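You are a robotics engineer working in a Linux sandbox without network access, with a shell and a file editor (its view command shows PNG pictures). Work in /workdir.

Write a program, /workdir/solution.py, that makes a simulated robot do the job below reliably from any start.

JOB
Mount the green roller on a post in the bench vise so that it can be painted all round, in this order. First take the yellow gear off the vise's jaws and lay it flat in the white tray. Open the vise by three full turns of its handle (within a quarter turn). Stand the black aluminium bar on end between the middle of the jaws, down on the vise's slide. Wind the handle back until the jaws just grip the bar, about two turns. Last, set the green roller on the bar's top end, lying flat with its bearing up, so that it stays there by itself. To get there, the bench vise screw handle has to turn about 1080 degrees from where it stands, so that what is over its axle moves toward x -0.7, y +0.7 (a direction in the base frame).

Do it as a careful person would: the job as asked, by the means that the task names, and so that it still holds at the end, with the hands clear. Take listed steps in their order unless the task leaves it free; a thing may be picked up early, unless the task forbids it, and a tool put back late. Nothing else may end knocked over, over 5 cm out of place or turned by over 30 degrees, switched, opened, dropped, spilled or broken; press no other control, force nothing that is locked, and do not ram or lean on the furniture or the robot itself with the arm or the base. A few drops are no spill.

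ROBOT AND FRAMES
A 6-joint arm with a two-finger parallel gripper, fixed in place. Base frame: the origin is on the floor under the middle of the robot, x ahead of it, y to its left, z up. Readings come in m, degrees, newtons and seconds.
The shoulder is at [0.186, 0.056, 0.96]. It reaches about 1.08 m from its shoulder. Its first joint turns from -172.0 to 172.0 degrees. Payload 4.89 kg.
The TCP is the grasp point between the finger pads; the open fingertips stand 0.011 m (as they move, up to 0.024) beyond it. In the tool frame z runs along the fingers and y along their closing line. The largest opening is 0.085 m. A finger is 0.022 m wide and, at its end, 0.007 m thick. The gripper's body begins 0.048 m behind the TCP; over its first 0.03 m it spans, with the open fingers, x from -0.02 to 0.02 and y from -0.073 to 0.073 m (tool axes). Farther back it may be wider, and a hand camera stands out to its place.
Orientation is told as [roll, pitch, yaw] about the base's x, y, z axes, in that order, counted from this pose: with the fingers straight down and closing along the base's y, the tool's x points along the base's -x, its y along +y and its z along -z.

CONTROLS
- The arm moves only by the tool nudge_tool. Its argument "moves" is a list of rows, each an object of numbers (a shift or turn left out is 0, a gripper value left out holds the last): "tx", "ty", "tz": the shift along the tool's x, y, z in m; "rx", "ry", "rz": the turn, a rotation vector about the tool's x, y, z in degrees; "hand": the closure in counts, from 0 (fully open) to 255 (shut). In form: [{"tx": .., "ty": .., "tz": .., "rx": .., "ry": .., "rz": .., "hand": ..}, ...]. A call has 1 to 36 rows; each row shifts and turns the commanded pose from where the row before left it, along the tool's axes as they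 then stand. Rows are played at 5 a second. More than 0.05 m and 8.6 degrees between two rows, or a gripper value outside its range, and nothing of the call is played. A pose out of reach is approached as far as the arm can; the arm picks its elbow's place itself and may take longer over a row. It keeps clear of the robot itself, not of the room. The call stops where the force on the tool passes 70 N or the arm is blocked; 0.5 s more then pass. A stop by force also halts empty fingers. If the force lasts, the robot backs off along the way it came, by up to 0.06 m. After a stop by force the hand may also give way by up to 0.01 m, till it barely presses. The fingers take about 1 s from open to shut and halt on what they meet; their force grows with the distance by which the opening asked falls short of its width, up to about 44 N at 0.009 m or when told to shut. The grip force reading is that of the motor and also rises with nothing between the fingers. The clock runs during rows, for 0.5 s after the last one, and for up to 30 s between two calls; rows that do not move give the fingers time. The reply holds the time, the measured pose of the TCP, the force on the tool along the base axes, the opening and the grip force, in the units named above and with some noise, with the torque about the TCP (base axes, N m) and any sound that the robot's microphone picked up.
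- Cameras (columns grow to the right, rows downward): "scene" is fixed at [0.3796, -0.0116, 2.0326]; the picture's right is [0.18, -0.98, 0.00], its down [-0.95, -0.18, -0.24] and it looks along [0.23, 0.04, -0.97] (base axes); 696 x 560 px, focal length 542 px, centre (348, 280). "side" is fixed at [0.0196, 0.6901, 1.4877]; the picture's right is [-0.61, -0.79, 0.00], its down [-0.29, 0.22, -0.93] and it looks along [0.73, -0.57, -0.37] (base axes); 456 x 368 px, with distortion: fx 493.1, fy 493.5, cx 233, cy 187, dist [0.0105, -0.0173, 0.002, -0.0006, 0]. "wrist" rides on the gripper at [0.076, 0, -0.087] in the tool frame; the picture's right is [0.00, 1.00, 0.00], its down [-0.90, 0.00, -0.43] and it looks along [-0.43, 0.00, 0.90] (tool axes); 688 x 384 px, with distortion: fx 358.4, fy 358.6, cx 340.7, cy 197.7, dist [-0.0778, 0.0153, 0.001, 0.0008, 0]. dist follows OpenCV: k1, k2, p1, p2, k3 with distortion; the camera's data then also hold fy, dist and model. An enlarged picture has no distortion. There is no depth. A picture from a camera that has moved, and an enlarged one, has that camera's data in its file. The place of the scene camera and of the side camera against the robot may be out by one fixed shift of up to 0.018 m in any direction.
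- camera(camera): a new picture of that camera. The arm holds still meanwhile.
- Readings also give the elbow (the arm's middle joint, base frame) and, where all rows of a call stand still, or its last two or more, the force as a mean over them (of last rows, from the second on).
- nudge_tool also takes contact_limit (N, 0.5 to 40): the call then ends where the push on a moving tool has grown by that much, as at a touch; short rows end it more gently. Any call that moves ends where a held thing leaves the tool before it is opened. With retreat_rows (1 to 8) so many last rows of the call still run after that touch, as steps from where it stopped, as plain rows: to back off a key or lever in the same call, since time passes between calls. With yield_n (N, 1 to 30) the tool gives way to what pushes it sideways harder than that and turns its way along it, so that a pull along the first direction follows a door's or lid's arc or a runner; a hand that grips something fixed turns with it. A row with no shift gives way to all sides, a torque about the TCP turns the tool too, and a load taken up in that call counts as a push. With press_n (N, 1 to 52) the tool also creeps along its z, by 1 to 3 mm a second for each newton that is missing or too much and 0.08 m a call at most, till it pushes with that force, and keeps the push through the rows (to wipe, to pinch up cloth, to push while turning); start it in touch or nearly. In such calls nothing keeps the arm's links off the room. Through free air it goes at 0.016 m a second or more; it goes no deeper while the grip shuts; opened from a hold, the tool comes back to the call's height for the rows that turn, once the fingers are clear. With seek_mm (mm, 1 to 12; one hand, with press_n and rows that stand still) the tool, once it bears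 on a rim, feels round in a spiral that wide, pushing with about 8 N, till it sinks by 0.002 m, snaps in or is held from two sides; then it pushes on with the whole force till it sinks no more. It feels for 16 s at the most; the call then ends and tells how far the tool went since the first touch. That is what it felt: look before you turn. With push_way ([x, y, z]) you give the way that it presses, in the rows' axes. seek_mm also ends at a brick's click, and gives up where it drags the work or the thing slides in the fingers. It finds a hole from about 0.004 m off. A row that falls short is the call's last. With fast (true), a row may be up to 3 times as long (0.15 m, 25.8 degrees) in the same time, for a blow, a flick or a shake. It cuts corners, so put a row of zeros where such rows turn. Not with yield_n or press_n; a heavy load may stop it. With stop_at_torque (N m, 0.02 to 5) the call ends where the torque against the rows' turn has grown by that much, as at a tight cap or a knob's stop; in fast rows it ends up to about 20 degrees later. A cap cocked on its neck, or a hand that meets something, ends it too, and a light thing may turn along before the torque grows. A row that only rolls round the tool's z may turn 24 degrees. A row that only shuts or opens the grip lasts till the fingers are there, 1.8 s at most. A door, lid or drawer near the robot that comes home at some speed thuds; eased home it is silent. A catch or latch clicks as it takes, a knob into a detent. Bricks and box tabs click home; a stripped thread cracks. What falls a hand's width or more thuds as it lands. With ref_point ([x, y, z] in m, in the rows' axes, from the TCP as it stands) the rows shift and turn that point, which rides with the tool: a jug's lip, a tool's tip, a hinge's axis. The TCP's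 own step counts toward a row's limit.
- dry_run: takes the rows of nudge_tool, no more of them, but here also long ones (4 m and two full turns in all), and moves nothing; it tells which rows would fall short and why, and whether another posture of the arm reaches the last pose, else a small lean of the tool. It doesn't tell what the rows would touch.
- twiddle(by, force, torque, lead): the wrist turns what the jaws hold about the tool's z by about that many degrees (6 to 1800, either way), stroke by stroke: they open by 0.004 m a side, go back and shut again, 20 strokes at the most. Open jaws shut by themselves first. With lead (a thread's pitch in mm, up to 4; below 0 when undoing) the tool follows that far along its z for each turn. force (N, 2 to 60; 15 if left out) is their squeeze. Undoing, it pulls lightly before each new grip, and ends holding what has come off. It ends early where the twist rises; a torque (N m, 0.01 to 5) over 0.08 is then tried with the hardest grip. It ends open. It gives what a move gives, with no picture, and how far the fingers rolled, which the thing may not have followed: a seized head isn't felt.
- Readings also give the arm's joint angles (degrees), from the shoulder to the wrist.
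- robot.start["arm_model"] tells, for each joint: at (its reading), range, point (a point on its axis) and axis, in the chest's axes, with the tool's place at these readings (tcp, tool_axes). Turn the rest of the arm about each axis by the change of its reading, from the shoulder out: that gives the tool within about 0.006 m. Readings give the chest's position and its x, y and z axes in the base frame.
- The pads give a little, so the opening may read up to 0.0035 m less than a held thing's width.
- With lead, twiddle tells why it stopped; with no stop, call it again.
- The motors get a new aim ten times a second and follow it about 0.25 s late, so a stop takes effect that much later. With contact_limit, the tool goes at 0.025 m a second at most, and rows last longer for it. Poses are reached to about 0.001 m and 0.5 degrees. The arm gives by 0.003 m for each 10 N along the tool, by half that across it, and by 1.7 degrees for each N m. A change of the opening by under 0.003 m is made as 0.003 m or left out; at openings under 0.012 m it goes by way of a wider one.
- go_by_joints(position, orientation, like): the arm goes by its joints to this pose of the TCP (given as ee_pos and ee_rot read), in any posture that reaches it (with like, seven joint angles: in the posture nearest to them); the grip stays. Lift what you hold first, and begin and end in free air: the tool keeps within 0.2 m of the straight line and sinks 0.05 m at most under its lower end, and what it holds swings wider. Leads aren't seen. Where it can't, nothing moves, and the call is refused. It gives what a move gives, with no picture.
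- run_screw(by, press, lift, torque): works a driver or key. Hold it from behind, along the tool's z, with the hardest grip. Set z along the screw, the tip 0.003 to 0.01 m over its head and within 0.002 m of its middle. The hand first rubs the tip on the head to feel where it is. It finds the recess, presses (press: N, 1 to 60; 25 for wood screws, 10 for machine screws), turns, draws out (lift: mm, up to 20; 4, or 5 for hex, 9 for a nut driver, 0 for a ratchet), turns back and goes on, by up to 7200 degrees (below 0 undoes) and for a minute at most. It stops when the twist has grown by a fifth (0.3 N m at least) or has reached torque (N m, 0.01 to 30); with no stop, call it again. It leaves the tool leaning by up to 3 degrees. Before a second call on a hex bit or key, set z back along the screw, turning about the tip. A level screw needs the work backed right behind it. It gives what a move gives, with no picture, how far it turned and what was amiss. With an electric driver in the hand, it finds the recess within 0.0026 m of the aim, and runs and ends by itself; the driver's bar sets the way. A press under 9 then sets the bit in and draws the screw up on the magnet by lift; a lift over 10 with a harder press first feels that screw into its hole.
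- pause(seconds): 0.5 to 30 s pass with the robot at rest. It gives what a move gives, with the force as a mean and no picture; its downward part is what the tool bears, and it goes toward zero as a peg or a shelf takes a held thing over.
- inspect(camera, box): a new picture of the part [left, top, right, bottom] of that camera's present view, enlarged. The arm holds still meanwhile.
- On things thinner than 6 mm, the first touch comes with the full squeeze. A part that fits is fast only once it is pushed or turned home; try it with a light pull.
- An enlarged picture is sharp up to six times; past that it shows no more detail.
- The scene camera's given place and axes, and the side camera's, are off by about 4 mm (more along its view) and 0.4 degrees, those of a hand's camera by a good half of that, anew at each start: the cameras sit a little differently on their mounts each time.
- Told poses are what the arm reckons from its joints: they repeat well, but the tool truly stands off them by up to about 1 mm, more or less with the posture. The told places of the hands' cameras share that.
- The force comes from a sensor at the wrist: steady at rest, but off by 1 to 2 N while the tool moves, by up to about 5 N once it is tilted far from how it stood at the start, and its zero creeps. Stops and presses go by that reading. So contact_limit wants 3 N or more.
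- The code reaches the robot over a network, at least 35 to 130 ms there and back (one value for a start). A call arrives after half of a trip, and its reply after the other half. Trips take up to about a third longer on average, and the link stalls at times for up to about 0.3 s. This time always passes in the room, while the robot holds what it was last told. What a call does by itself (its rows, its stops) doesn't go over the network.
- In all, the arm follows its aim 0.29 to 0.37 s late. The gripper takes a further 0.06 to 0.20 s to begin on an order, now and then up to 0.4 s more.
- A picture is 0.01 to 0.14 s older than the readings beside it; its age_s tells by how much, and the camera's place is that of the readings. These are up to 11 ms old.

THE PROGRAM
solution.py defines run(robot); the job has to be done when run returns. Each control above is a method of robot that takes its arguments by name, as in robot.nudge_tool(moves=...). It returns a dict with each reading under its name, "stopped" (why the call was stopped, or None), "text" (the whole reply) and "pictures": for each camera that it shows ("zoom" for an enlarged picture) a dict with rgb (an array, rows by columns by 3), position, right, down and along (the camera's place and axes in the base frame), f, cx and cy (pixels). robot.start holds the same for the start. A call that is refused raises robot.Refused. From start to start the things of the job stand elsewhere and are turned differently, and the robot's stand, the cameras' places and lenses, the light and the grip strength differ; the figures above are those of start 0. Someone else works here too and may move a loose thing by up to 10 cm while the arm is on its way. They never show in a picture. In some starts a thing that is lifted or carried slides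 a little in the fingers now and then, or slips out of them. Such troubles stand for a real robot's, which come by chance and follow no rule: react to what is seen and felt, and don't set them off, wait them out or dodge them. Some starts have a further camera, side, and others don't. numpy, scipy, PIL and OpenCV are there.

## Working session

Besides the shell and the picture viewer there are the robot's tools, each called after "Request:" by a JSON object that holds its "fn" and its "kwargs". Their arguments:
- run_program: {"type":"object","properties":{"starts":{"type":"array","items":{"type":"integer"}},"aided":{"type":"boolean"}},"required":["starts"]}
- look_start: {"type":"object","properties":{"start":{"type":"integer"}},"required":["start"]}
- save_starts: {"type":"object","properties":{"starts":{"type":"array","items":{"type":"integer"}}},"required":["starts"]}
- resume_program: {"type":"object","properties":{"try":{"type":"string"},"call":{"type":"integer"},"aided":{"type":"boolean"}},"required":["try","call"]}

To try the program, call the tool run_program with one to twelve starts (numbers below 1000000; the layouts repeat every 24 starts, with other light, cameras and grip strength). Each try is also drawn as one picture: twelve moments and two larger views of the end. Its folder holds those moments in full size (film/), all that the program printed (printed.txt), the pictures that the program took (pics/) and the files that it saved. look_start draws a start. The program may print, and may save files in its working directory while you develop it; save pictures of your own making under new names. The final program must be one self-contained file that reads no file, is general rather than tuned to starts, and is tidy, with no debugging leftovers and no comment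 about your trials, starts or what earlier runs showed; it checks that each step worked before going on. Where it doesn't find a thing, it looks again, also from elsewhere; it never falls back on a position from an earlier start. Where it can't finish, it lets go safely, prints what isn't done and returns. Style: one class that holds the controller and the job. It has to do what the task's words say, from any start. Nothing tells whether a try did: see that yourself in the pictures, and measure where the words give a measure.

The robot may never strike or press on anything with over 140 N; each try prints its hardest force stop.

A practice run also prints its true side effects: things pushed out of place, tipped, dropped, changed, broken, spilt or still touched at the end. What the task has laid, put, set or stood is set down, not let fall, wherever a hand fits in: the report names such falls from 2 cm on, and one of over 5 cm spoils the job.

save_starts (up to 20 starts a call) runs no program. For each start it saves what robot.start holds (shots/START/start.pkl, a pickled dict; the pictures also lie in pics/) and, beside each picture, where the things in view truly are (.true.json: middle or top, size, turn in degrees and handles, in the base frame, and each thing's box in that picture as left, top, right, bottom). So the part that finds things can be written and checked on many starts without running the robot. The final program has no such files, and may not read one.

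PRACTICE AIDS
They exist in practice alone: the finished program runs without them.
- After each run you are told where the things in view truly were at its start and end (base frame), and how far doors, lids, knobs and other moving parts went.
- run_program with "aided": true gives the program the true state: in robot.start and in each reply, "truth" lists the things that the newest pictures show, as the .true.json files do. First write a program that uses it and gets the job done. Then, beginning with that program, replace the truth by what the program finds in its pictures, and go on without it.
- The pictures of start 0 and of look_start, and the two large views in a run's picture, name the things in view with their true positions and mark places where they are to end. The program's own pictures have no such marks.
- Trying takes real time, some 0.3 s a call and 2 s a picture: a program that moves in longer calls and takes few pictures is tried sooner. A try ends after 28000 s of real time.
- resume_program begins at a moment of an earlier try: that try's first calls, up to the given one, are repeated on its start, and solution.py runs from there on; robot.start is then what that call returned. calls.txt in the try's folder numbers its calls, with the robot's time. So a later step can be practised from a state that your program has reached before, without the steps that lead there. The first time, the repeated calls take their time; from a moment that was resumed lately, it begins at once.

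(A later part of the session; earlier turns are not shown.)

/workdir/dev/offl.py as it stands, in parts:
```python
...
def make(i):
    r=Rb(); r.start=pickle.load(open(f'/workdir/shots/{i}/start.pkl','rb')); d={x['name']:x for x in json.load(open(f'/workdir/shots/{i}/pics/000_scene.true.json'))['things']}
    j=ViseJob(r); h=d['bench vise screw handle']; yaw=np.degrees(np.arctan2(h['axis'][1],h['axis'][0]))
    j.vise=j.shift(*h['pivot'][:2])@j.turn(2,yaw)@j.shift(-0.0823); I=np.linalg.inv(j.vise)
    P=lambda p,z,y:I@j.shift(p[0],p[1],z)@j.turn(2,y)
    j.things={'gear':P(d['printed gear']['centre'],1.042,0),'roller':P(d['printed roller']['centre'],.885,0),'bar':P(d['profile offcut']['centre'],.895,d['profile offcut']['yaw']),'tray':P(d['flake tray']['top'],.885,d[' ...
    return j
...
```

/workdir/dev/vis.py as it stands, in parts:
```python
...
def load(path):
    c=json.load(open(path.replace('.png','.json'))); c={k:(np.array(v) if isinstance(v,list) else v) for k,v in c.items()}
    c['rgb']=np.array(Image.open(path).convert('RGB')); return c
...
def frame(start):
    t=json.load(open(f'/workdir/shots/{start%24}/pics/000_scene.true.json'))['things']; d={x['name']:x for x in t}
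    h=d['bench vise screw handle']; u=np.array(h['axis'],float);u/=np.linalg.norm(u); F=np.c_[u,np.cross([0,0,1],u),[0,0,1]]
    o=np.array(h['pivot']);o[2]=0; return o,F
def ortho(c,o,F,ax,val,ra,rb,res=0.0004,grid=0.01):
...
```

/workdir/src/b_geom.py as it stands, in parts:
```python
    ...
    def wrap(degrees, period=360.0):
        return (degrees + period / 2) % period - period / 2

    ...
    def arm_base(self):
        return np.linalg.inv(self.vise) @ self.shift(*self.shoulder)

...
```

```bash
cd /workdir && cat dev/vis.py dev/dims.py; cat solution.py
```

```text
import numpy as np, cv2, json, glob
from PIL import Image
def load(path):
    c=json.load(open(path.replace('.png','.json'))); c={k:(np.array(v) if isinstance(v,list) else v) for k,v in c.items()}
    c['rgb']=np.array(Image.open(path).convert('RGB')); return c
def project(c,P):
    d=np.asarray(P,float)-c['position']; z=d@c['along']; x=(d@c['right'])/z; y=(d@c['down'])/z
    if 'dist' in c:
        k1,k2,p1,p2,k3=c['dist']; r=x*x+y*y; g=1+r*(k1+r*(k2+r*k3))
        x,y=x*g+2*p1*x*y+p2*(r+2*x*x), y*g+p1*(r+2*y*y)+2*p2*x*y
    return np.stack([c['cx']+c['f']*x,c['cy']+c.get('fy',c['f'])*y],-1)
def frame(start):
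    t=json.load(open(f'/workdir/shots/{start%24}/pics/000_scene.true.json'))['things']; d={x['name']:x for x in t}
    h=d['bench vise screw handle']; u=np.array(h['axis'],float);u/=np.linalg.norm(u); F=np.c_[u,np.cross([0,0,1],u),[0,0,1]]
    o=np.array(h['pivot']);o[2]=0; return o,F
def ortho(c,o,F,ax,val,ra,rb,res=0.0004,grid=0.01):
    a=np.arange(ra[0],ra[1],res); b=np.arange(rb[1],rb[0],-res); A,B=np.meshgrid(a,b); P=np.zeros(A.shape+(3,))
    oth=[i for i in range(3) if i!=ax]; P[...,ax]=val; P[...,oth[0]]=A; P[...,oth[1]]=B
    uv=project(c,o+P@F.T).astype(np.float32); im=cv2.remap(c['rgb'],uv[...,0]-0.0,uv[...,1]-0.0,cv2.INTER_CUBIC)
    im=(255*(im/255.)**0.6).astype(np.uint8); ov=im.copy()
    if grid:
        for x in np.arange(np.ceil(ra[0]/grid),ra[1]/grid):
            X=int(round((x*grid-ra[0])/res)); cv2.line(ov,(X,0),(X,im.shape[0]),(255,0,0) if x%5==0 else (0,160,255),1)
            if x%2==0: cv2.putText(im,str(int(round(x*grid*1000))),(X-12,12),0,0.38,(255,0,255),1)
        for y in np.arange(np.ceil(rb[0]/grid),rb[1]/grid):
            Y=int(round((rb[1]-y*grid)/res)); cv2.line(ov,(0,Y),(im.shape[1],Y),(255,0,0) if y%5==0 else (0,160,255),1)
            if y%2==0: cv2.putText(im,str(int(round(y*grid*1000))),(2,Y+4),0,0.38,(255,0,255),1)
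        im=cv2.addWeighted(im,0.7,ov,0.3,0)
    return im
import sys; sys.path.insert(0,'/workdir/dev')
from vis import *
from scipy.optimize import least_squares
from scipy.spatial.transform import Rotation as Rot
from scipy.ndimage import map_coordinates, gaussian_filter
np.set_printoptions(precision=4,suppress=True)
D0=dict(f0=-0.086,f1=-0.081,m0=-0.064,m1=-0.059,pw=0.045,pz=1.041,a0=-0.217,a1=-0.165,aw=0.025,az=0.979,t0=-0.283,tw=0.016,tz=0.964,tb=0.927,
 bv=-0.053,bu=-0.025,pv=0.084,pu=-0.481,pz0=0.888,pz1=0.925,tv=0.087,tu=-0.624,hu=0.005,
 ra=0.066,rb=0.056,rz=0.925,ba=0.064,bb=0.054,tx=-0.712,ty=0.016)
def segs(d):
    g=type('g',(),d); S=[]
    def add(a,b,n,pol,name): S.append((np.array(a),np.array(b),np.array(n,float),pol,name))
    for u,n in ((g.f0,-1),(g.f1,1),(g.m0,-1),(g.m1,1)): add((u,-0.042,g.pz),(u,-0.024,g.pz),(n,0,0),-1,'pl')
    add((g.a0,-g.aw+.004,g.az),(g.a0,g.aw-.004,g.az),(-1,0,0),-1,'an'); add((g.a1,-g.aw+.004,g.az),(g.a1,g.aw-.004,g.az),(1,0,0),-1,'an')
    add((g.a0+.004,g.aw,g.az),(g.a1-.004,g.aw,g.az),(0,1,0),-1,'an'); add((g.a0+.004,-g.aw,g.az),(g.a1-.004,-g.aw,g.az),(0,-1,0),-1,'an')
    add((g.t0,-.012,g.tz),(g.t0,.012,g.tz),(-1,0,0),1,'t'); add((g.t0+.004,g.tw,g.tz),(-0.24,g.tw,g.tz),(0,1,0),1,'t'); add((g.t0+.004,-g.tw,g.tb),(-0.225,-g.tw,g.tb),(0,-1,0),1,'t')
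    add((g.t0+.004,-g.tw,g.tz),(-0.225,-g.tw,g.tz),(0,-1,0),-1,'t')
    add((-0.9,g.bv,.885),(-0.03,g.bv,.885),(0,-1,0),-1,'b'); add((g.bu,0.1,.885),(g.bu,0.5,.885),(1,0,0),-1,'b'); add((g.bu,-0.05,.885),(g.bu,-0.03,.885),(1,0,0),-1,'b')
    add((g.pu+.005,g.pv,g.pz0),(-0.3,g.pv,g.pz0),(0,-1,0),1,'p')
    add((g.pu,g.pv,g.pz0+.004),(g.pu,g.pv,g.pz1-.004),(-1,0,0),1,'p')
    for s in (-1,1):
        add((g.tx-.05,g.ty+s*g.rb,g.rz),(g.tx+.05,g.ty+s*g.rb,g.rz),(0,s,0),2,'rim'); add((g.tx+s*g.ra,g.ty-.04,g.rz),(g.tx+s*g.ra,g.ty+.04,g.rz),(s,0,0),2,'rim')
    return S
o,F=frame(9)
files=[f'/workdir/runs/003_start9/pics/{k:03d}_wrist.png' for k in (2,6,12,16,19,23,26,29,33)]+[f'/workdir/runs/003_start9/pics/{k:03d}_zoom.png' for k in (3,24,27,30,34)]
C=[load(f) for f in files]
for c in C: c['g']=gaussian_filter(c['rgb'].astype(float).mean(2),0.7)
names=list(D0)
def cam(c,x):
    A=np.c_[c['right'],c['down'],c['along']]; B=A@Rot.from_rotvec(x[3:6]).as_matrix()
    return dict(c,position=c['position']+A@x[:3],right=B[:,0],down=B[:,1],along=B[:,2],cx=c['cx']-.5,cy=c['cy']-.5)
def pts(x):
    S=segs(dict(zip(names,x[9:]))); n=[max(4,int(np.linalg.norm(b-a)/0.008)) for a,b,*_ in segs(D0)]
    P=np.vstack([np.linspace(s[0],s[1],k) for s,k in zip(S,n)]); T=np.vstack([[(s[1]-s[0])/np.linalg.norm(s[1]-s[0])]*k for s,k in zip(S,n)]); N=np.vstack([[s[2]]*k for s,k in zip(S,n)]); pol=np.concatenate([[s[3]]*k for s,k in zip(S,n)])
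    Fr=F@Rot.from_rotvec([0,0,x[8]]).as_matrix()
    return o+[x[6],x[7],0]+P@Fr.T,T@Fr.T,N@Fr.T,pol
x=np.r_[np.zeros(9),list(D0.values())]; x0=x.copy(); sig=np.r_[[.002]*3,[.004]*3,.0005,.0005,.001,[.003]*len(D0)]
for it,w in enumerate((.005,.004,.003,.002,.0015)):
    P,T,N,pol=pts(x); M=[]
    for c in C:
        k=cam(c,x); z=(P-k['position'])@k['along']; uv=project(k,P); t=project(k,P+T*1e-3)-uv; t/=np.linalg.norm(t,axis=1)[:,None]; n=t[:,::-1]*[1,-1]
        n*=np.sign(((project(k,P+N*1e-3)-uv)*n).sum(1))[:,None]
        h,wd=c['g'].shape; ok=(z>.05)&(z<.55)&(uv[:,0]>8)&(uv[:,0]<wd-8)&(uv[:,1]>8)&(uv[:,1]<h-8)&(np.linalg.norm(P-k['position'],axis=1)<1.6*z)
        s=np.linspace(-1,1,41)[None]*np.maximum(w*c['f']/np.abs(z),1.5)[:,None]; Q=uv[:,None]+s[...,None]*n[:,None]
        I=lambda d:map_coordinates(c['g'],[Q[...,1]+d*n[:,1:],Q[...,0]+d*n[:,:1]],order=1)
        e=np.where(pol[:,None]==2,2*I(0)-I(2.5)-I(-2.5),(I(.7)-I(-.7))*pol[:,None]); j=e.argmax(1); r=np.arange(len(j)); ok&=(e[r,j]>12)&(j>0)&(j<40)
        M.append((ok,Q[r,j],n,z/c['f']))
    def res(x):
        P=pts(x)[0]
        return np.concatenate([((project(cam(c,x),P[ok])-q[ok])*n[ok]).sum(1)*s[ok]/.0005 for c,(ok,q,n,s) in zip(C,M)]+[(x-x0)/sig])
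    r=least_squares(res,x,loss='cauchy',x_scale=sig); x=r.x
    print(it,np.median(abs(r.fun)),x[:9])
print({n:round(v,4) for n,v in zip(names,x[9:])})
ims=[]
for c,(ok,q,n,s) in zip(C,M):
    im=cv2.resize(c['rgb'],(688,384)) if c['rgb'].shape[0]==384 else np.pad(c['rgb'],((0,384-c['rgb'].shape[0]),(0,0),(0,0))); im=im.copy()
    for p in project(cam(c,x),pts(x)[0][ok]): cv2.circle(im,(int(p[0]*8),int(p[1]*8)),8,(255,0,0),-1,cv2.LINE_AA,3)
    ims.append(im)
ims=[ims[i] for i in (0,4,5,6,7,8,9,10,12)]
Image.fromarray(np.vstack([np.hstack(ims[i:i+3]) for i in (0,3,6)])).save('/workdir/v/a.png')
import numpy as np
from scipy.spatial.transform import Rotation as Rot
R0=np.diag([-1.,1.,-1.])
BASE=np.array([0.06,0,0.96]); A2=0.425; A3=0.392; D4=0.134; D5=0.1; D6=0.242
LIM=np.array([[-170,170],[-95,112],[2,164],[-66,273],[-170,170],[-175,175]],float)
def rx(a): c,s=np.cos(np.radians(a)),np.sin(np.radians(a)); return np.array([[1,0,0],[0,c,-s],[0,s,c]])
def ry(a): c,s=np.cos(np.radians(a)),np.sin(np.radians(a)); return np.array([[c,0,s],[0,1,0],[-s,0,c]])
def rz(a): c,s=np.cos(np.radians(a)),np.sin(np.radians(a)); return np.array([[c,-s,0],[s,c,0],[0,0,1]])
def unit(v): v=np.array(v,float); return v/np.linalg.norm(v)
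def rpy2R(r): return rz(r[2])@ry(r[1])@rx(r[0])@R0
def fk(q):
    R1=rz(q[0]); R2=R1@ry(q[1]); R3=R2@ry(q[2]); R4=R3@ry(-q[3]); R5=R4@rx(-(q[4]-90)); R6=R5@rz(-q[5])
    e=BASE+R2@[0,0,A2]; w1=e+R3@[0,0,A3]; w2=w1+R1@[0,D4,0]; w3=w2+R4@[D5,0,0]; p=w3+R5@[0,0,-D6]
    return p,R6@R0,(e,w1,w2,w3)
def ik(p,R):
    out=[]; w3=p-D6*R[:,2]-BASE; r=np.hypot(w3[0],w3[1])
    if r<D4+1e-3: return out
    q1=np.degrees(np.arctan2(w3[1],w3[0])-np.arcsin(D4/r)); q1=(q1+180)%360-180
    R1=rz(q1); w=R1.T@w3; M=R1.T@R@R0; z=M[:,2]
    for sg in (1,-1):
        b=np.arcsin(np.clip(z[1],-1,1))
        if sg<0: b=np.pi-b
        ph=np.degrees(np.arctan2(sg*z[0],sg*z[2])); q5=(np.degrees(b)+90+180)%360-180
        N=(ry(ph)@rx(-(q5-90))).T@M; q6=-np.degrees(np.arctan2(N[1,0],N[0,0]))
        c=w-ry(ph)@[D5,0,0]; d=np.hypot(c[0],c[2]); k=(d*d-A2**2-A3**2)/(2*A2*A3)
        if abs(k)>1: continue
        q3=np.arccos(k); q2=np.degrees(np.arctan2(c[0],c[2])-np.arctan2(A3*np.sin(q3),A2+A3*k)); q3=np.degrees(q3)
        q4=(q2+q3-ph+76)%360-76
        out.append(np.array([q1,q2,q3,q4,q5,q6]))
    return out
CAM_P=np.array([0.076,0,-0.087]); CAM_R=np.array([[0,1,0],[-0.902,0,-0.431],[-0.431,0,0.902]]).T
class H:
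    def __init__(s,robot):
        s.r=robot; s.st=robot.start; s.truth={t['name']:t for t in robot.start.get('truth',[])}
        s.p=np.array(s.st['ee_pos']); s.R=rpy2R(s.st['ee_rot'])
        h=s.truth['bench vise screw handle']; u=unit(h['axis']); s.F=np.c_[u,np.cross([0,0,1],u),[0,0,1]]
        s.o=np.array(h['pivot']); s.o[2]=0
    def W(s,p): return s.o+s.F@np.array(p,float)
    def L(s,p): return s.F.T@(np.array(p,float)-s.o)
    def q(s): return np.array(s.st['joint angles'])[[0,1,3,4,5,6]]
    def upd(s,st):
        s.st=st
        for t in st.get('truth',[]): s.truth[t['name']]=t
        s.p=np.array(st['ee_pos']); s.R=rpy2R(st['ee_rot'])
        return st
    def poses(s,ps,hand=None,**kw):
        while ps:
            rows=[]; p,R=s.p,s.R
            for p2,R2 in ps[:36]:
                t=R.T@(p2-p); w=np.degrees(Rot.from_matrix(R.T@R2).as_rotvec())
                row=dict(zip(('tx','ty','tz','rx','ry','rz'),map(float,np.r_[t,w])))
                if hand is not None: row['hand']=hand
                rows.append(row); p,R=p2,R2
            ps=ps[36:]
            st=s.upd(s.r.nudge_tool(moves=rows,**kw))
            print('t',st['time'],'err',np.round((s.p-p)*1000,1),np.degrees(Rot.from_matrix(s.R.T@R).as_rotvec()).round(2),'F',st['contact_force'],st['moment'],'gap',st['finger_gap'],st['finger_force'],st['stopped'],list(st.get('pictures',{})))
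            if st['stopped']: print(st['text']); break
        return st
    def goq(s,q,hand=None):
        q0=s.q(); n=1
        while True:
            ps=[fk(q0+(q-q0)*i/n)[:2] for i in range(n+1)]
            if all(np.linalg.norm(a[0]-b[0])<0.045 and np.degrees(Rot.from_matrix(a[1].T@b[1]).magnitude())<8 for a,b in zip(ps,ps[1:])): break
            n+=1
        return s.poses(ps[1:],hand)
    def line(s,p,R=None,step=0.03,hand=None,**kw):
        R=s.R if R is None else R; w=Rot.from_matrix(s.R.T@R).as_rotvec()
        n=int(max(np.linalg.norm(p-s.p)/step,np.degrees(np.linalg.norm(w))/7))+1
        return s.poses([(s.p+(p-s.p)*i/n,s.R@Rot.from_rotvec(w*i/n).as_matrix()) for i in range(1,n+1)],hand,**kw)
    def best(s,p,R):
        c=[q for q in ik(p,R) if (q>LIM[:,0]+3).all() and (q<LIM[:,1]-3).all() and q[4]>0]
        return c[0] if c else None
    def viewq(s,c,t,down):
        c=s.W(c);t=s.W(t); a=unit(t-c); d=s.F@np.array(down,float); d=unit(d-a*(d@a)); R=np.c_[np.cross(d,a),d,a]@CAM_R.T
        R=Rot.from_matrix(R).as_matrix()
        return s.best(c-R@CAM_P,R)
def proj(c,P):
    d=np.asarray(P,float)-c['position']; z=d@c['along']
    return np.array([c['cx']+c['f']*(d@c['right'])/z,c['cy']+c['f']*(d@c['down'])/z])
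def tool(z,xh):
    z=unit(z); x=unit(xh-z*(xh@z)); return np.c_[x,np.cross(z,x),z]
def run(robot):
    h=H(robot); side=robot.start['pictures']['side']
    P=h.W((0.16,-0.12,1.2)); d=P-side['position']; d[2]=0; d=unit(d); l=np.cross([0,0,1],d)
    print(h.L(side['position']))
    for xh,hand in ((-l,0),(d,0),(d,150),(d,255),(-l,255)):
        R=tool([0,0,-1],-xh); q=h.best(P,R); print(q)
        h.goq(q,hand); h.poses([(h.p,h.R)]*4,hand)
        c=proj(side,P+[0,0,0.07]); print('POSE',h.p.tolist(),h.R.tolist())
        robot.inspect(camera='side',box=[int(max(0,c[0]-95)),int(max(0,c[1]-80)),int(min(456,c[0]+95)),int(min(368,c[1]+80))])
        robot.camera(camera='wrist')
    z=h.F@unit([-1,0.15,-0.35]); R=tool(z,np.array([0,0,1.]))
    r=0.075
    def P(th,du=0):
        t=np.radians(th); tip=h.W((-0.010+du+0.004*th/360,r*np.sin(t),0.97-r*np.cos(t))); return tip-0.024*z
    q=h.best(P(-30,0.08),R); print(q)
    h.goq(q,255); h.line(P(-30),R,contact_limit=8)
    def tell():
        st=robot.camera(camera='scene')
        for t in st['truth']:
            if 'vise' in t['name']: print('   ',t['name'],t.get('now'),h.L(t.get('centre',t.get('top'))).round(4),t.get('pivot'))
    th=-30
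    for k in range(13):
        ps=[(P(th+10*i),R) for i in range(1,4)]; th+=30
        st=h.poses(ps+[ps[-1]]*3); print('th',th,'F',(h.F.T@st['contact_force']).round(2))
        if k%2==0: tell()
    robot.camera(camera='wrist')
    for k in range(2):
        ps=[(P(th+10*i),R) for i in range(1,37)]; th+=360
        st=h.poses(ps); print('th',th,'F',(h.F.T@st['contact_force']).round(2)); tell()
    ps=[(P(th+10*i),R) for i in range(1,9)]; th+=80
    h.poses(ps); tell(); h.line(P(th,0.08),R); robot.pause(seconds=5); tell()
```

View /workdir/start0/pics/000_scene.png

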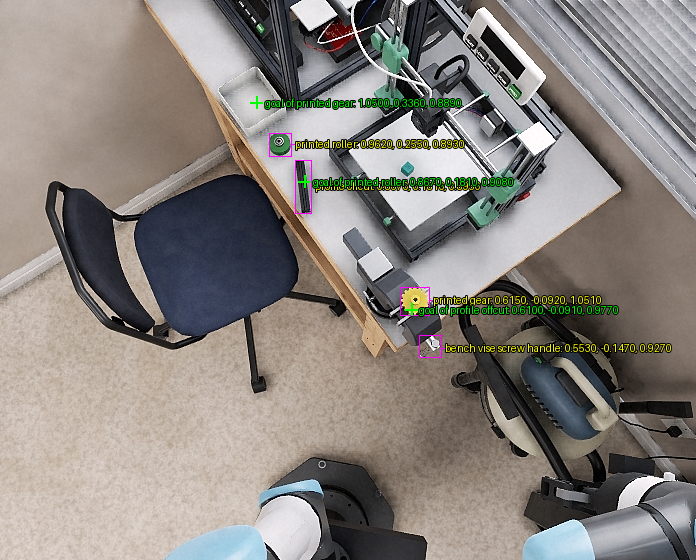

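View /workdir/v/a.png

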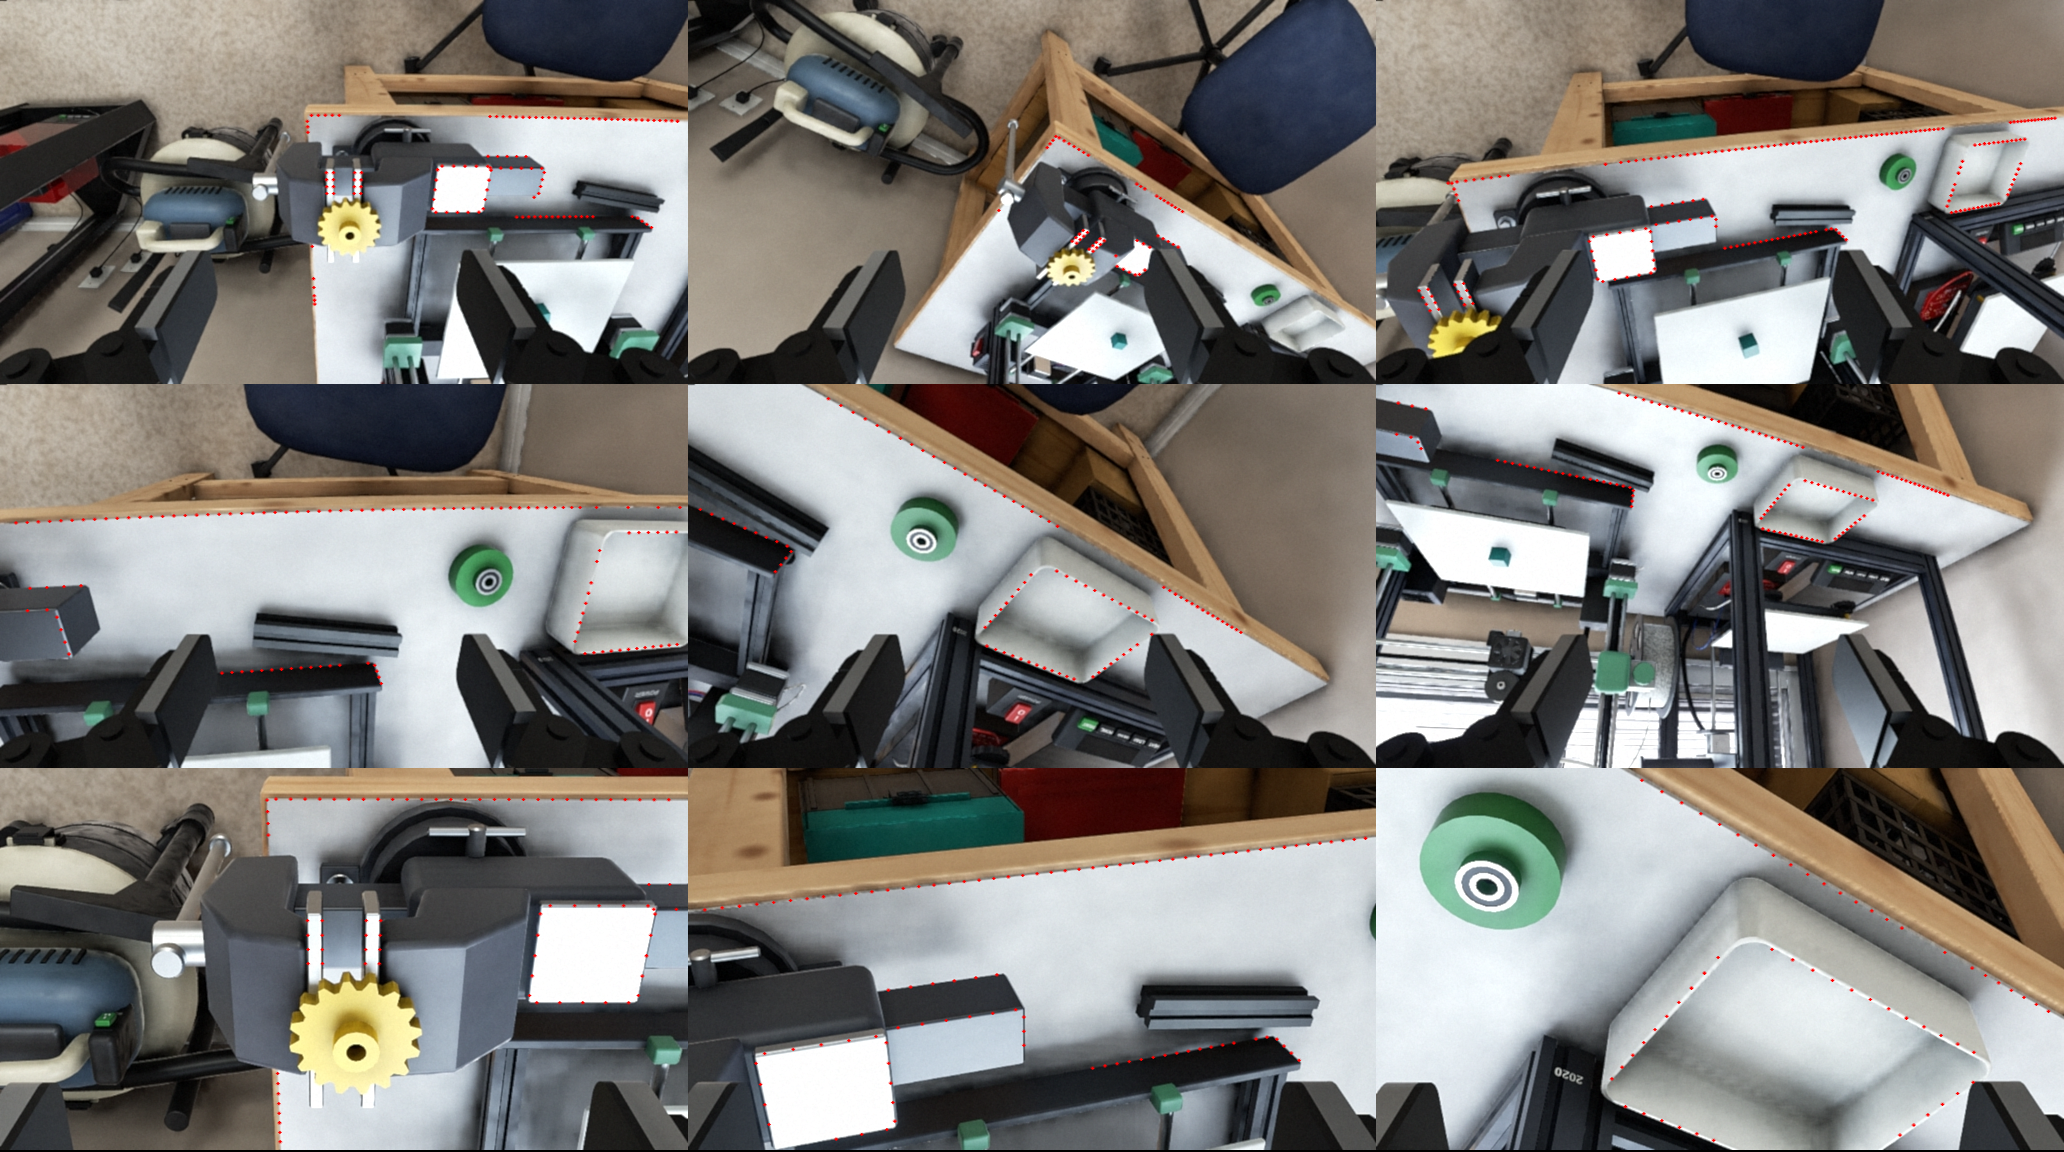

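```bash
cd /workdir && ls runs/* runs/004_start7/* && cat shots/0/pics/000_scene.true.json | python3 -c "import json,sys; [print(t) for t in json.load(sys.stdin)['things']]"; cat runs/004_start7/printed.txt | tail -40
```

```text
runs/004_start7/calls.txt
runs/004_start7/film.png
runs/004_start7/printed.txt
runs/004_start7/solution.py

runs/003_start9:
calls.txt
film
film.png
pics
printed.txt
solution.py

runs/004_start7:
calls.txt
film
film.png
pics
printed.txt
solution.py

runs/004_start7/film:
00_0s.png
01_11s.png
02_24s.png
03_29s.png
04_34s.png
05_42s.png
06_50s.png
07_62s.png
08_70s.png
09_70s.png
10_80s.png
11_80s.png

runs/004_start7/pics:
000_scene.json
000_scene.png
000_side.json
000_side.png
000_wrist.json
000_wrist.png
003_zoom.json
003_zoom.png
004_wrist.json
004_wrist.png
008_zoom.json
008_zoom.png
009_wrist.json
009_wrist.png
012_zoom.json
012_zoom.png
014_wrist.json
014_wrist.png
017_zoom.json
017_zoom.png
018_wrist.json
018_wrist.png
022_zoom.json
022_zoom.png
023_wrist.json
023_wrist.png
029_scene.json
029_scene.png
032_scene.json
032_scene.png
035_scene.json
035_scene.png
038_scene.json
038_scene.png
041_scene.json
041_scene.png
044_scene.json
044_scene.png
047_scene.json
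047_scene.png
048_wrist.json
048_wrist.png
051_scene.json
051_scene.png
054_scene.json
054_scene.png
056_scene.json
056_scene.png
060_scene.json
060_scene.png
{'name': 'printed gear', 'centre': [0.615, -0.092, 1.051], 'size': [0.052, 0.052, 0.018], 'yaw': -135.0, 'tilt': 0, 'foot_top_z': [1.042, 1.06], 'box': [400, 287, 429, 315]}
{'name': 'flake tray', 'top': [1.05, 0.336, 0.889], 'size': [0.104, 0.124], 'yaw': -45.0}
{'name': 'bench vise screw handle', 'centre': [0.553, -0.147, 0.927], 'handles': [[0.552, -0.148, 0.835]], 'moves': 'turns', 'axis': [-0.71, -0.71, 0.0], 'pivot': [0.556, -0.144, 0.97], 'now': 360.0, 'shut_open': [-1080.0, 5400.0], 'box': [419, 335, 441, 357]}
{'name': 'profile offcut', 'centre': [0.867, 0.181, 0.895], 'size': [0.12, 0.02, 0.02], 'yaw': -162.0, 'tilt': 0, 'foot_top_z': [0.885, 0.905], 'box': [295, 160, 311, 213]}
{'name': 'bench vise jaws', 'top': [0.61, -0.091, 0.977], 'size': [0.04, 0.06], 'yaw': -135.0}
{'name': 'printed roller', 'centre': [0.962, 0.255, 0.893], 'size': [0.05, 0.05, 0.016], 'yaw': -135.0, 'tilt': 0, 'foot_top_z': [0.885, 0.901], 'box': [269, 133, 291, 156]}
    bench vise screw handle 499.5 [0.006 0.028 1.003] [0.595, 0.189, 0.97]
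    bench vise jaw 0.0055 [-0.102  0.     0.965] None
t 39.6 err [-0.2  0.1  0.1] [-0.11  0.21  0.14] F [5.7, -0.8, -3.1] [0.22, 0.07, 0.45] gap 0.0 22.6 None []
th 150 F [ 0.8  5.7 -3.1]
t 41.6 err [0.1 0.2 0.6] [ 0.32 -0.19 -0.31] F [4.7, 1.0, -1.2] [0.16, 0.07, 0.42] gap 0.0 22.4 None []
th 180 F [-1.   4.7 -1.2]
    bench vise screw handle 555.1 [ 0.007 -0.011  1.012] [0.595, 0.189, 0.97]
    bench vise jaw 0.0062 [-0.101  0.     0.965] None
t 43.7 err [-0.   0.4  0.1] [-0.11  0.21  0.14] F [4.3, 0.6, -1.2] [0.18, 0.11, 0.5] gap 0.0 22.5 None []
th 210 F [-0.6  4.3 -1.2]
t 45.7 err [ 0.4 -0.5  0.8] [-0.11  0.11  0.14] F [3.7, 0.7, 0.3] [0.07, 0.07, 0.37] gap 0.0 22.8 None []
th 240 F [-0.7  3.7  0.3]
    bench vise screw handle 609.3 [ 0.007 -0.04   0.985] [0.595, 0.188, 0.97]
    bench vise jaw 0.0068 [-0.1    0.     0.965] None
t 47.8 err [-0.9  0.9 -1. ] [-0.16 -0.29 -0.15] F [3.9, 0.6, -0.6] [0.23, 0.07, 0.47] gap 0.0 22.0 None []
th 270 F [-0.6  3.9 -0.6]
t 49.8 err [ 0.5 -0.8  0.4] [ 0.27  0.11 -0.02] F [2.2, 1.8, 0.4] [0.05, 0.1, 0.46] gap 0.0 22.6 None []
th 300 F [-1.8  2.2  0.4]
    bench vise screw handle 670.4 [ 0.008 -0.033  0.942] [0.595, 0.187, 0.97]
    bench vise jaw 0.0074 [-0.1    0.     0.965] None
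t 51.9 err [-0.5  0.6 -0.4] [-0.2   0.11  0.17] F [2.1, 1.4, 0.6] [0.16, 0.08, 0.43] gap 0.0 22.8 None []
th 330 F [-1.4  2.1  0.6]
t 53.8 err [-0.1 -0.5 -0.4] [ 0.13 -0.29 -0.22] F [-0.2, 1.6, -0.5] [0.17, 0.03, 0.4] gap 0.0 22.5 None []
th 360 F [-1.6 -0.2 -0.5]
    bench vise screw handle 733.5 [0.009 0.01  0.928] [0.595, 0.187, 0.97]
    bench vise jaw 0.0081 [-0.099  0.     0.965] None
t 62.0 err [-0.1 -0.3  0.3] [-0.11  0.11  0.11] F [1.0, 1.7, -0.6] [0.13, 0.02, 0.31] gap 0.0 22.3 None []
th 720 F [-1.7  1.  -0.6]
    bench vise screw handle 1093.6 [0.013 0.01  0.928] [0.595, 0.183, 0.97]
    bench vise jaw 0.0122 [-0.095  0.     0.965] None
t 70.1 err [-0.  -0.1 -0.1] [-0.11  0.11  0.11] F [-0.7, -0.1, -0.4] [0.23, 0.0, 0.36] gap 0.0 23.2 None []
th 1080 F [ 0.1 -0.7 -0.4]
    bench vise screw handle 1453.7 [0.017 0.01  0.928] [0.595, 0.179, 0.97]
    bench vise jaw 0.0162 [-0.091  0.     0.965] None
t 72.6 err [ 0.2 -1.5 -0.7] [ 0.24  0.21 -0.15] F [1.4, -1.2, -5.6] [0.14, 0.01, 0.35] gap 0.0 22.7 None []
    bench vise screw handle 1537.1 [0.018 0.043 0.975] [0.595, 0.178, 0.97]
    bench vise jaw 0.0171 [-0.09   0.     0.965] None
t 74.1 err [0.8 0.7 0.4] [-0.06 -0.29 -0.18] F [3.7, 1.1, -0.7] [0.1, 0.09, 0.42] gap 0.0 22.1 None []
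    bench vise screw handle 1537.5 [0.018 0.043 0.976] [0.595, 0.178, 0.97]
    bench vise jaw 0.0171 [-0.09   0.     0.965] None
```

```bash
cd /workdir && cat > dev/lay.py <<'E'
import sys; sys.argv=sys.argv[:1]; sys.path.insert(0,'/workdir/dev')
from offl import *
for i in range(24):
    j=make(i); b=j.arm_base[:3,3]
    d=lambda n:np.hypot(*(j.things[n][:2,3]-b[:2]))
    print(i,'base',b[:2].round(3),'baseyaw',round(float(j.yaw(j.arm_base))),'vise d %.2f'%np.hypot(*b[:2]),'| bar',j.things['bar'][:2,3].round(3),round(float(j.wrap(j.yaw(j.things['bar']),180))),'d %.2f'%d('bar'),'| roller d %.2f'%d('roller'),'| tray',j.things['tray'][:2,3].round(3),round(float(j.wrap(j.yaw(j.things['tray']),180))),'d %.3f'%d('tray'))
E
python3 dev/lay.py; time python3 dev/offl.py
```

```text
0 base [ 0.331 -0.453] baseyaw 135 vise d 0.56 | bar [-0.367 -0.01 ] -27 d 0.83 | roller d 0.94 | tray [-0.606  0.01 ] 0 d 1.046
1 base [ 0.263 -0.595] baseyaw -180 vise d 0.65 | bar [-0.264  0.018] -42 d 0.81 | roller d 0.96 | tray [-0.607  0.01 ] 0 d 1.060
2 base [ 0.023 -0.585] baseyaw 90 vise d 0.59 | bar [-0.302  0.003] -13 d 0.67 | roller d 0.78 | tray [-0.691  0.003] -32 d 0.925
3 base [ 0.323 -0.485] baseyaw 90 vise d 0.58 | bar [-0.288  0.011] 16 d 0.79 | roller d 0.95 | tray [-0.621 -0.003] -9 d 1.060
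4 base [-0.169 -0.753] baseyaw 135 vise d 0.77 | bar [-0.276  0.008] -81 d 0.77 | roller d 0.82 | tray [-0.698  0.004] 17 d 0.922
5 base [ 0.313 -0.495] baseyaw -180 vise d 0.59 | bar [-0.397  0.02 ] -70 d 0.88 | roller d 0.94 | tray [-0.607  0.01 ] 0 d 1.049
6 base [ 0.081 -0.602] baseyaw 135 vise d 0.61 | bar [-0.384 -0.022] 15 d 0.74 | roller d 0.83 | tray [-0.65   0.003] -16 d 0.949
7 base [ 0.273 -0.535] baseyaw 90 vise d 0.60 | bar [-0.355 -0.033] -20 d 0.80 | roller d 0.93 | tray [-0.601  0.005] -13 d 1.027
8 base [ 0.323 -0.485] baseyaw 90 vise d 0.58 | bar [-0.248  0.052] 4 d 0.78 | roller d 0.95 | tray [-0.607  0.01 ] 0 d 1.053
9 base [ 0.031 -0.653] baseyaw 135 vise d 0.65 | bar [-0.359  0.051] -10 d 0.80 | roller d 0.84 | tray [-0.63   0.016] -1 d 0.940
10 base [ 0.166 -0.703] baseyaw 45 vise d 0.72 | bar [-0.379  0.047] 14 d 0.93 | roller d 0.96 | tray [-0.607  0.009] 0 d 1.051
11 base [ 0.081 -0.703] baseyaw 135 vise d 0.71 | bar [-0.29   0.011] -59 d 0.80 | roller d 0.91 | tray [-0.609 -0.001] -88 d 0.984
12 base [ 0.213 -0.495] baseyaw -180 vise d 0.54 | bar [-0.249  0.029] -34 d 0.70 | roller d 0.86 | tray [-0.607  0.01 ] 0 d 0.963
13 base [ 0.331 -0.452] baseyaw 135 vise d 0.56 | bar [-0.3   -0.013] 40 d 0.77 | roller d 0.94 | tray [-0.606  0.01 ] 0 d 1.045
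14 base [ 0.281 -0.503] baseyaw 135 vise d 0.58 | bar [-0.322  0.041] -31 d 0.81 | roller d 0.92 | tray [-0.606  0.01 ] 0 d 1.025
15 base [ 0.273 -0.535] baseyaw 90 vise d 0.60 | bar [-0.251 -0.015] 37 d 0.74 | roller d 0.93 | tray [-0.607  0.01 ] 0 d 1.035
16 base [ 0.263 -0.545] baseyaw -180 vise d 0.61 | bar [-0.257  0.026] 47 d 0.77 | roller d 0.93 | tray [-0.675 -0.009] -6 d 1.080
17 base [ 0.163 -0.745] baseyaw -180 vise d 0.76 | bar [-0.238 -0.025] -6 d 0.82 | roller d 0.99 | tray [-0.607  0.01 ] 0 d 1.078
18 base [ 0.313 -0.495] baseyaw -180 vise d 0.59 | bar [-0.247 -0.011] 43 d 0.74 | roller d 0.94 | tray [-0.607  0.01 ] 0 d 1.049
19 base [ 0.213 -0.795] baseyaw -180 vise d 0.82 | bar [-0.362 -0.019] 41 d 0.97 | roller d 1.06 | tray [-0.691  0.001] 25 d 1.204
20 base [ 0.363 -0.445] baseyaw -180 vise d 0.57 | bar [-0.337 -0.02 ] 42 d 0.82 | roller d 0.96 | tray [-0.625 -0.007] -7 d 1.081
21 base [ 0.263 -0.545] baseyaw -180 vise d 0.61 | bar [-0.246 -0.023] -32 d 0.73 | roller d 0.93 | tray [-0.597  0.002] 77 d 1.019
22 base [ 0.363 -0.445] baseyaw -180 vise d 0.57 | bar [-0.344  0.031] 16 d 0.85 | roller d 0.96 | tray [-0.607  0.01 ] 0 d 1.071
23 base [ 0.313 -0.495] baseyaw -180 vise d 0.59 | bar [-0.272  0.038] 8 d 0.79 | roller d 0.94 | tray [-0.607  0.01 ] 0 d 1.049
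0 gear h -180 t  35 q[-39   0 107 111  55  97] c  12 -> h  172 t  35 q[  7  72  21 124  73 154] c  10 3.3s
0 the hand cannot go round the handle's axle
0 bar h  153 t  20 q[  1  36  83 139  84 164] c  12 -> h  -90 t -70 q[ -9  11 133 209 124  14] c  12 1.0s
0 roller h  -60 t -20 q[ 10  61  37 117  98  23] c  16 -> h  -90 t -20 q[-20  -1 103 120  98  24] c  20 1.7s
1 gear None 12.9s
1 the hand cannot go round the handle's axle
1 bar None 0.5s
1 roller h  172 t  20 q[-50  67  26 108  77 139] c  38 -> h  172 t  20 q[-87  14  82 100  70 102] c  20 3.3s
2 gear h  158 t  10 q[-16  10  90 101  80  97] c  10 -> h  165 t  10 q[ 41  65  25  97  84 146] c  16 5.9s
2 the hand cannot go round the handle's axle
2 bar h  -13 t  20 q[ 26  41  66  94 105 -49] c  25 -> h  -90 t -70 q[-22   7 138 214  70  -8] c  12 1.0s
2 roller h   38 t  10 q[ 34  45  63 108 100 -93] c  28 -> h    0 t  10 q[ -8  11  84  96 100 -98] c  20 2.1s
3 gear h -120 t  41 q[ 9 27 67 60 66 31] c  11 -> h  172 t  41 q[ 50  74  20 130  70 155] c   7 7.8s
3 the hand cannot go round the handle's axle
3 bar h   16 t  10 q[ 47  53  45  93  99 -59] c  44 -> h  -90 t -80 q[ 33  21 130 229 123   6] c  11 1.0s
3 roller h -165 t  20 q[ 46  66  25 102  73 123] c  41 -> h -180 t  20 q[ 11   4  94 102  70 101] c  20 1.6s
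4 gear h  112 t  20 q[-73  30  67 110  75 131] c  10 -> h  165 t  20 q[-23  58  40 110  74 129] c  19 7.0s
4 the hand cannot go round the handle's axle
4 bar h   99 t  30 q[-50  28 103 161  83 168] c  37 -> h  -90 t -60 q[-78  24 104 183  62 -18] c  11 0.9s
4 roller h   38 t  10 q[ -29   49   55  108   99 -112] c  28 -> h    0 t  10 q[ -65   38   45   86   99 -111] c  20 1.7s
5 gear h -180 t  35 q[-87   5 102 109  55  94] c  11 -> h  165 t  35 q[-40  72  20 125  76 159] c   8 6.3s
5 the hand cannot go round the handle's axle
5 bar h  110 t  40 q[ -37   45   80  160  110 -154] c  43 -> h  -90 t -50 q[-63   1 124 172 110  18] c  11 1.2s
5 roller h -165 t  20 q[-45  66  27 103  73 122] c  34 -> h -180 t  20 q[-81   5  93 101  70 100] c  20 1.7s
6 gear h  165 t  20 q[-59  12  89 101  70  91] c  11 -> h  172 t  20 q[ -6  63  31 109  76 138] c  14 5.7s
6 the hand cannot go round the handle's axle
6 bar h -165 t  30 q[-30  34  85 119  60  90] c  23 -> h  -90 t -60 q[-55   4 131 194  81  -5] c  11 0.7s
6 roller h   38 t  10 q[ -8  53  47 100 100 -91] c  28 -> h    0 t  10 q[-47  15  79  94 100 -92] c  20 1.4s
7 gear h  172 t  35 q[ -1   6 101 112  55  98] c  11 -> h  165 t  35 q[ 47  71  23 126  74 156] c  17 1.7s
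7 the hand cannot go round the handle's axle
7 bar h  160 t  20 q[ 37  34  87 138  79 148] c  22 -> h  -90 t -70 q[ 22  13 131 212 110   8] c  12 0.9s
7 roller h -165 t  20 q[ 42  63  31 103  72 118] c  19 -> h  172 t  20 q[  5   7  91 102  70 103] c  20 1.6s
8 gear None 11.8s
8 the hand cannot go round the handle's axle
8 bar None 0.4s
8 roller h -165 t  20 q[ 46  66  25 102  73 123] c  34 -> h -180 t  20 q[ 11   4  94 102  70 101] c  20 0.9s
9 gear h  158 t  20 q[-62  17  82 101  70  96] c  10 -> h  150 t  20 q[-11  59  40 117  81 155] c  19 4.1s
9 the hand cannot go round the handle's axle
9 bar None 0.3s
9 roller h   38 t  10 q[-13  53  46 101 100 -96] c  28 -> h    0 t  10 q[-51  21  71  93 100 -96] c  20 1.3s
10 gear h  135 t  41 q[ 36  17  96 140  58 134] c  11 -> h  150 t  41 q[ 81  75  20 133  75 162] c   9 1.7s
10 the hand cannot go round the handle's axle
10 bar None 0.3s
10 roller h -180 t  28 q[ 73  66  28 109  66 121] c  42 -> h  158 t  28 q[ 37  22  75 104  63 107] c  18 0.9s
11 gear h  142 t  28 q[-59  19  84 116  65 117] c  11 -> h  165 t  28 q[-13  66  28 116  71 140] c  16 2.4s
11 the hand cannot go round the handle's axle
11 bar h  121 t  40 q[-32  33 103 174  79 166] c  12 -> h  -90 t -50 q[-53  13 111 174  84  -5] c  11 0.6s
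11 roller h -165 t  20 q[-20  62  32  98  70 100] c  47 -> h  158 t  20 q[-57  23  70  97  70 101] c  18 1.0s
12 gear h  172 t  20 q[-91   0 102 105  70  97] c  11 -> h  172 t  20 q[-42  64  29 110  79 147] c  15 3.9s
12 the hand cannot go round the handle's axle
12 bar None 0.6s
12 roller h   22 t   0 q[-45  58  38  95  90 -67] c  23 -> h  -15 t   0 q[-82   4  91  95  90 -67] c  18 1.8s
13 gear None 12.0s
13 the hand cannot go round the handle's axle
13 bar h   40 t  30 q[ 12  52  50  92 119 -70] c  48 -> h  -90 t -60 q[-10   3 131 189 119  19] c  11 1.2s
13 roller h  -60 t -20 q[ 10  61  38 117  98  23] c  16 -> h  -90 t -20 q[-20  -1 103 120  98  24] c  20 1.8s
14 gear h  172 t  28 q[-42   3 102 111  62 102] c  11 -> h  165 t  28 q[  4  71  21 117  78 157] c  12 8.8s
14 the hand cannot go round the handle's axle
14 bar h  149 t  10 q[ -9  38  77 124  86 157] c  19 -> h  -90 t -80 q[-19  19 134 232 115   5] c  11 1.0s
14 roller h -165 t  20 q[ -2  60  37 107  72 120] c  34 -> h -180 t  20 q[-39   4  93  99  70  96] c  20 2.5s
15 gear None 11.3s
15 the hand cannot go round the handle's axle
15 bar h   37 t  30 q[ 48  45  64 103 119 -78] c  51 -> h  -90 t -60 q[ 21   6 128 193 108  11] c  11 1.1s
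15 roller h -165 t  20 q[ 42  64  31 103  72 118] c  34 -> h  172 t  20 q[  5   7  91 102  70 103] c  20 1.7s
16 gear None 13.8s
16 the hand cannot go round the handle's axle
16 bar h   47 t  30 q[-45  45  66 112 120 -92] c  62 -> h  -90 t -60 q[-71   6 128 193 106  10] c  11 0.9s
16 roller h -165 t  20 q[-49  63  31 103  72 117] c  49 -> h  172 t  20 q[-86   7  90 102  70 102] c  20 1.8s
17 gear h  128 t  51 q[-99  22  97 159  55 146] c  11 -> h  150 t  51 q[-56  80  14 142  70 163] c   2 1.3s
17 the hand cannot go round the handle's axle
17 bar h   -6 t   0 q[-68  55  42  97  90 -62] c  23 -> h  -90 t -90 q[-88  39 106 235  92   0] c   5 0.7s
17 roller h  165 t  35 q[-63  66  33 124  65 138] c  34 -> h  150 t  35 q[-99  25  75 113  58 115] c  17 1.6s
18 gear None 13.8s
18 the hand cannot go round the handle's axle
18 bar h   43 t  30 q[-38  44  66 105 120 -80] c  52 -> h  -90 t -60 q[-61   6 128 191 115  15] c  11 1.1s
18 roller h -165 t  20 q[-45  66  27 103  73 122] c  34 -> h -180 t  20 q[-81   5  93 101  70 100] c  20 1.7s
19 gear None 0.7s
19 the hand cannot go round the handle's axle
19 bar None 0.2s
19 roller h  142 t  46 q[-60  77  19 140  74 164] c  23 -> h  135 t  46 q[-95  28  79 140  57 140] c  17 0.8s
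20 gear None 12.9s
20 the hand cannot go round the handle's axle
20 bar h -138 t  20 q[-50  46  61 106  70  88] c  16 -> h  -90 t -70 q[-49  13 129 207 128  16] c  12 1.2s
20 roller h -172 t  20 q[-40  68  23 105  75 135] c  34 -> h -180 t  20 q[-74   2  96 104  71 107] c  20 1.6s
21 gear h -172 t  35 q[-92  11  92  97  56  79] c  11 -> h  172 t  35 q[-45  70  24 123  70 148] c  14 3.7s
21 the hand cannot go round the handle's axle
21 bar h  -32 t  10 q[-54  48  53  92  94 -21] c  27 -> h  -90 t -80 q[-70  21 131 231 110   4] c  11 0.9s
21 roller h -165 t  20 q[-49  63  31 103  72 117] c  25 -> h  172 t  20 q[-86   7  90 102  70 102] c  20 1.7s
22 gear h -120 t  41 q[-77  23  72  63  63  35] c  11 -> h  165 t  41 q[-36  75  18 133  77 164] c   5 4.0s
22 the hand cannot go round the handle's axle
22 bar None 0.7s
22 roller h -172 t  20 q[-40  68  23 105  75 135] c  34 -> h -180 t  20 q[-74   2  97 104  71 107] c  20 1.6s
23 gear h -112 t  41 q[-80  30  61  55  70  25] c  11 -> h  165 t  41 q[-40  74  21 133  74 161] c  11 12.8s
23 the hand cannot go round the handle's axle
23 bar h    8 t  10 q[-47  55  41  90  98 -55] c   6 -> h  -90 t -80 q[-59  21 131 230 120   6] c  11 0.9s
23 roller h -165 t  20 q[-45  66  27 103  73 122] c  34 -> h -180 t  20 q[-81   5  93 101  70 100] c  20 1.7s
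real	4m33.307s
user	4m31.932s
sys	0m0.710s
```

```bash
cd /workdir && python3 - <<'E'
import pickle
s=pickle.load(open('shots/0/start.pkl','rb')); print(s['arm_model']); print(s['text'])
E
ls runs/003_start9/pics | grep png | tr '\n' ' '; python3 - <<'E'
import sys; sys.path.insert(0,'/workdir/dev')
from vis import *
o,F=frame(9); o=o-0.0823*F[:,0]
ims=[]
for k,z in ((19,0.926),(16,0.926),(19,0.94),(16,0.94)):
    c=load(f'/workdir/runs/003_start9/pics/{k:03d}_wrist.png'); c['cx']-=.5;c['cy']-=.5
    ims.append(ortho(c,o,F,2,z,(-0.46,-0.08),(0.03,0.16),res=0.0004))
Image.fromarray(np.vstack([np.hstack(ims[:2]),np.hstack(ims[2:])])).save('/workdir/v/a.png')
E
```

```text
{'at': [-66.12, -6.17, 0.0, 71.5, 65.36, 90.0, -66.09], 'range': [[-170.0, 170.0], [-95.0, 112.0], [0.0, 0.0], [2.0, 164.0], [-66.0, 273.0], [-170.0, 170.0], [-175.0, 175.0]], 'point': [[0.06, 0.0, 0.0], [0.1862, 0.0559, 0.0], [0.1862, 0.0559, 0.0], [0.0479, 0.0446, 0.4225], [0.1922, -0.2811, 0.5862], [0.3083, -0.2297, 0.5862], [0.3488, -0.3212, 0.4862]], 'axis': [[0.0, 0.0, 1.0], [0.9144, 0.4049, 0.0], [0.0, 0.0, 0.0], [0.9144, 0.4049, 0.0], [-0.9144, -0.4049, 0.0], [-0.4049, 0.9144, -0.0005], [0.0003, -0.0004, -1.0]], 'slides': [False, False, False, False, False, False, False], 'tcp': [0.3488, -0.3213, 0.3442], 'tool_axes': [[-1.0, 0.0004, -0.0003], [0.0004, 1.0, -0.0004], [0.0003, -0.0004, -1.0]]}
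time: 0.0
ee_pos: [0.3487, -0.3212, 1.3042]
ee_rot: [0.0, 0.0, 0.0]
contact_force: [0.0, 0.0, 0.0]
moment: [0.0, 0.0, 0.0]
finger_gap: 0.0852
finger_force: 0.0
joint angles: [-66.1, -6.2, 0.0, 71.5, 65.4, 90.0, -66.1]
elbow: [0.0481, 0.045, 1.383]
chest position: [-0.0003, 0.0001, 0.9598]
chest axes: [[1.0, 0.0, 0.0], [0.0, 1.0, 0.0], [0.0, 0.0, 1.0]]
000_scene.png 000_side.png 000_wrist.png 002_wrist.png 003_zoom.png 006_wrist.png 007_zoom.png 009_wrist.png 010_zoom.png 012_wrist.png 013_zoom.png 016_wrist.png 017_zoom.png 019_wrist.png 020_zoom.png 023_wrist.png 024_zoom.png 026_wrist.png 027_zoom.png 029_wrist.png 030_zoom.png 033_wrist.png 034_zoom.png 
```

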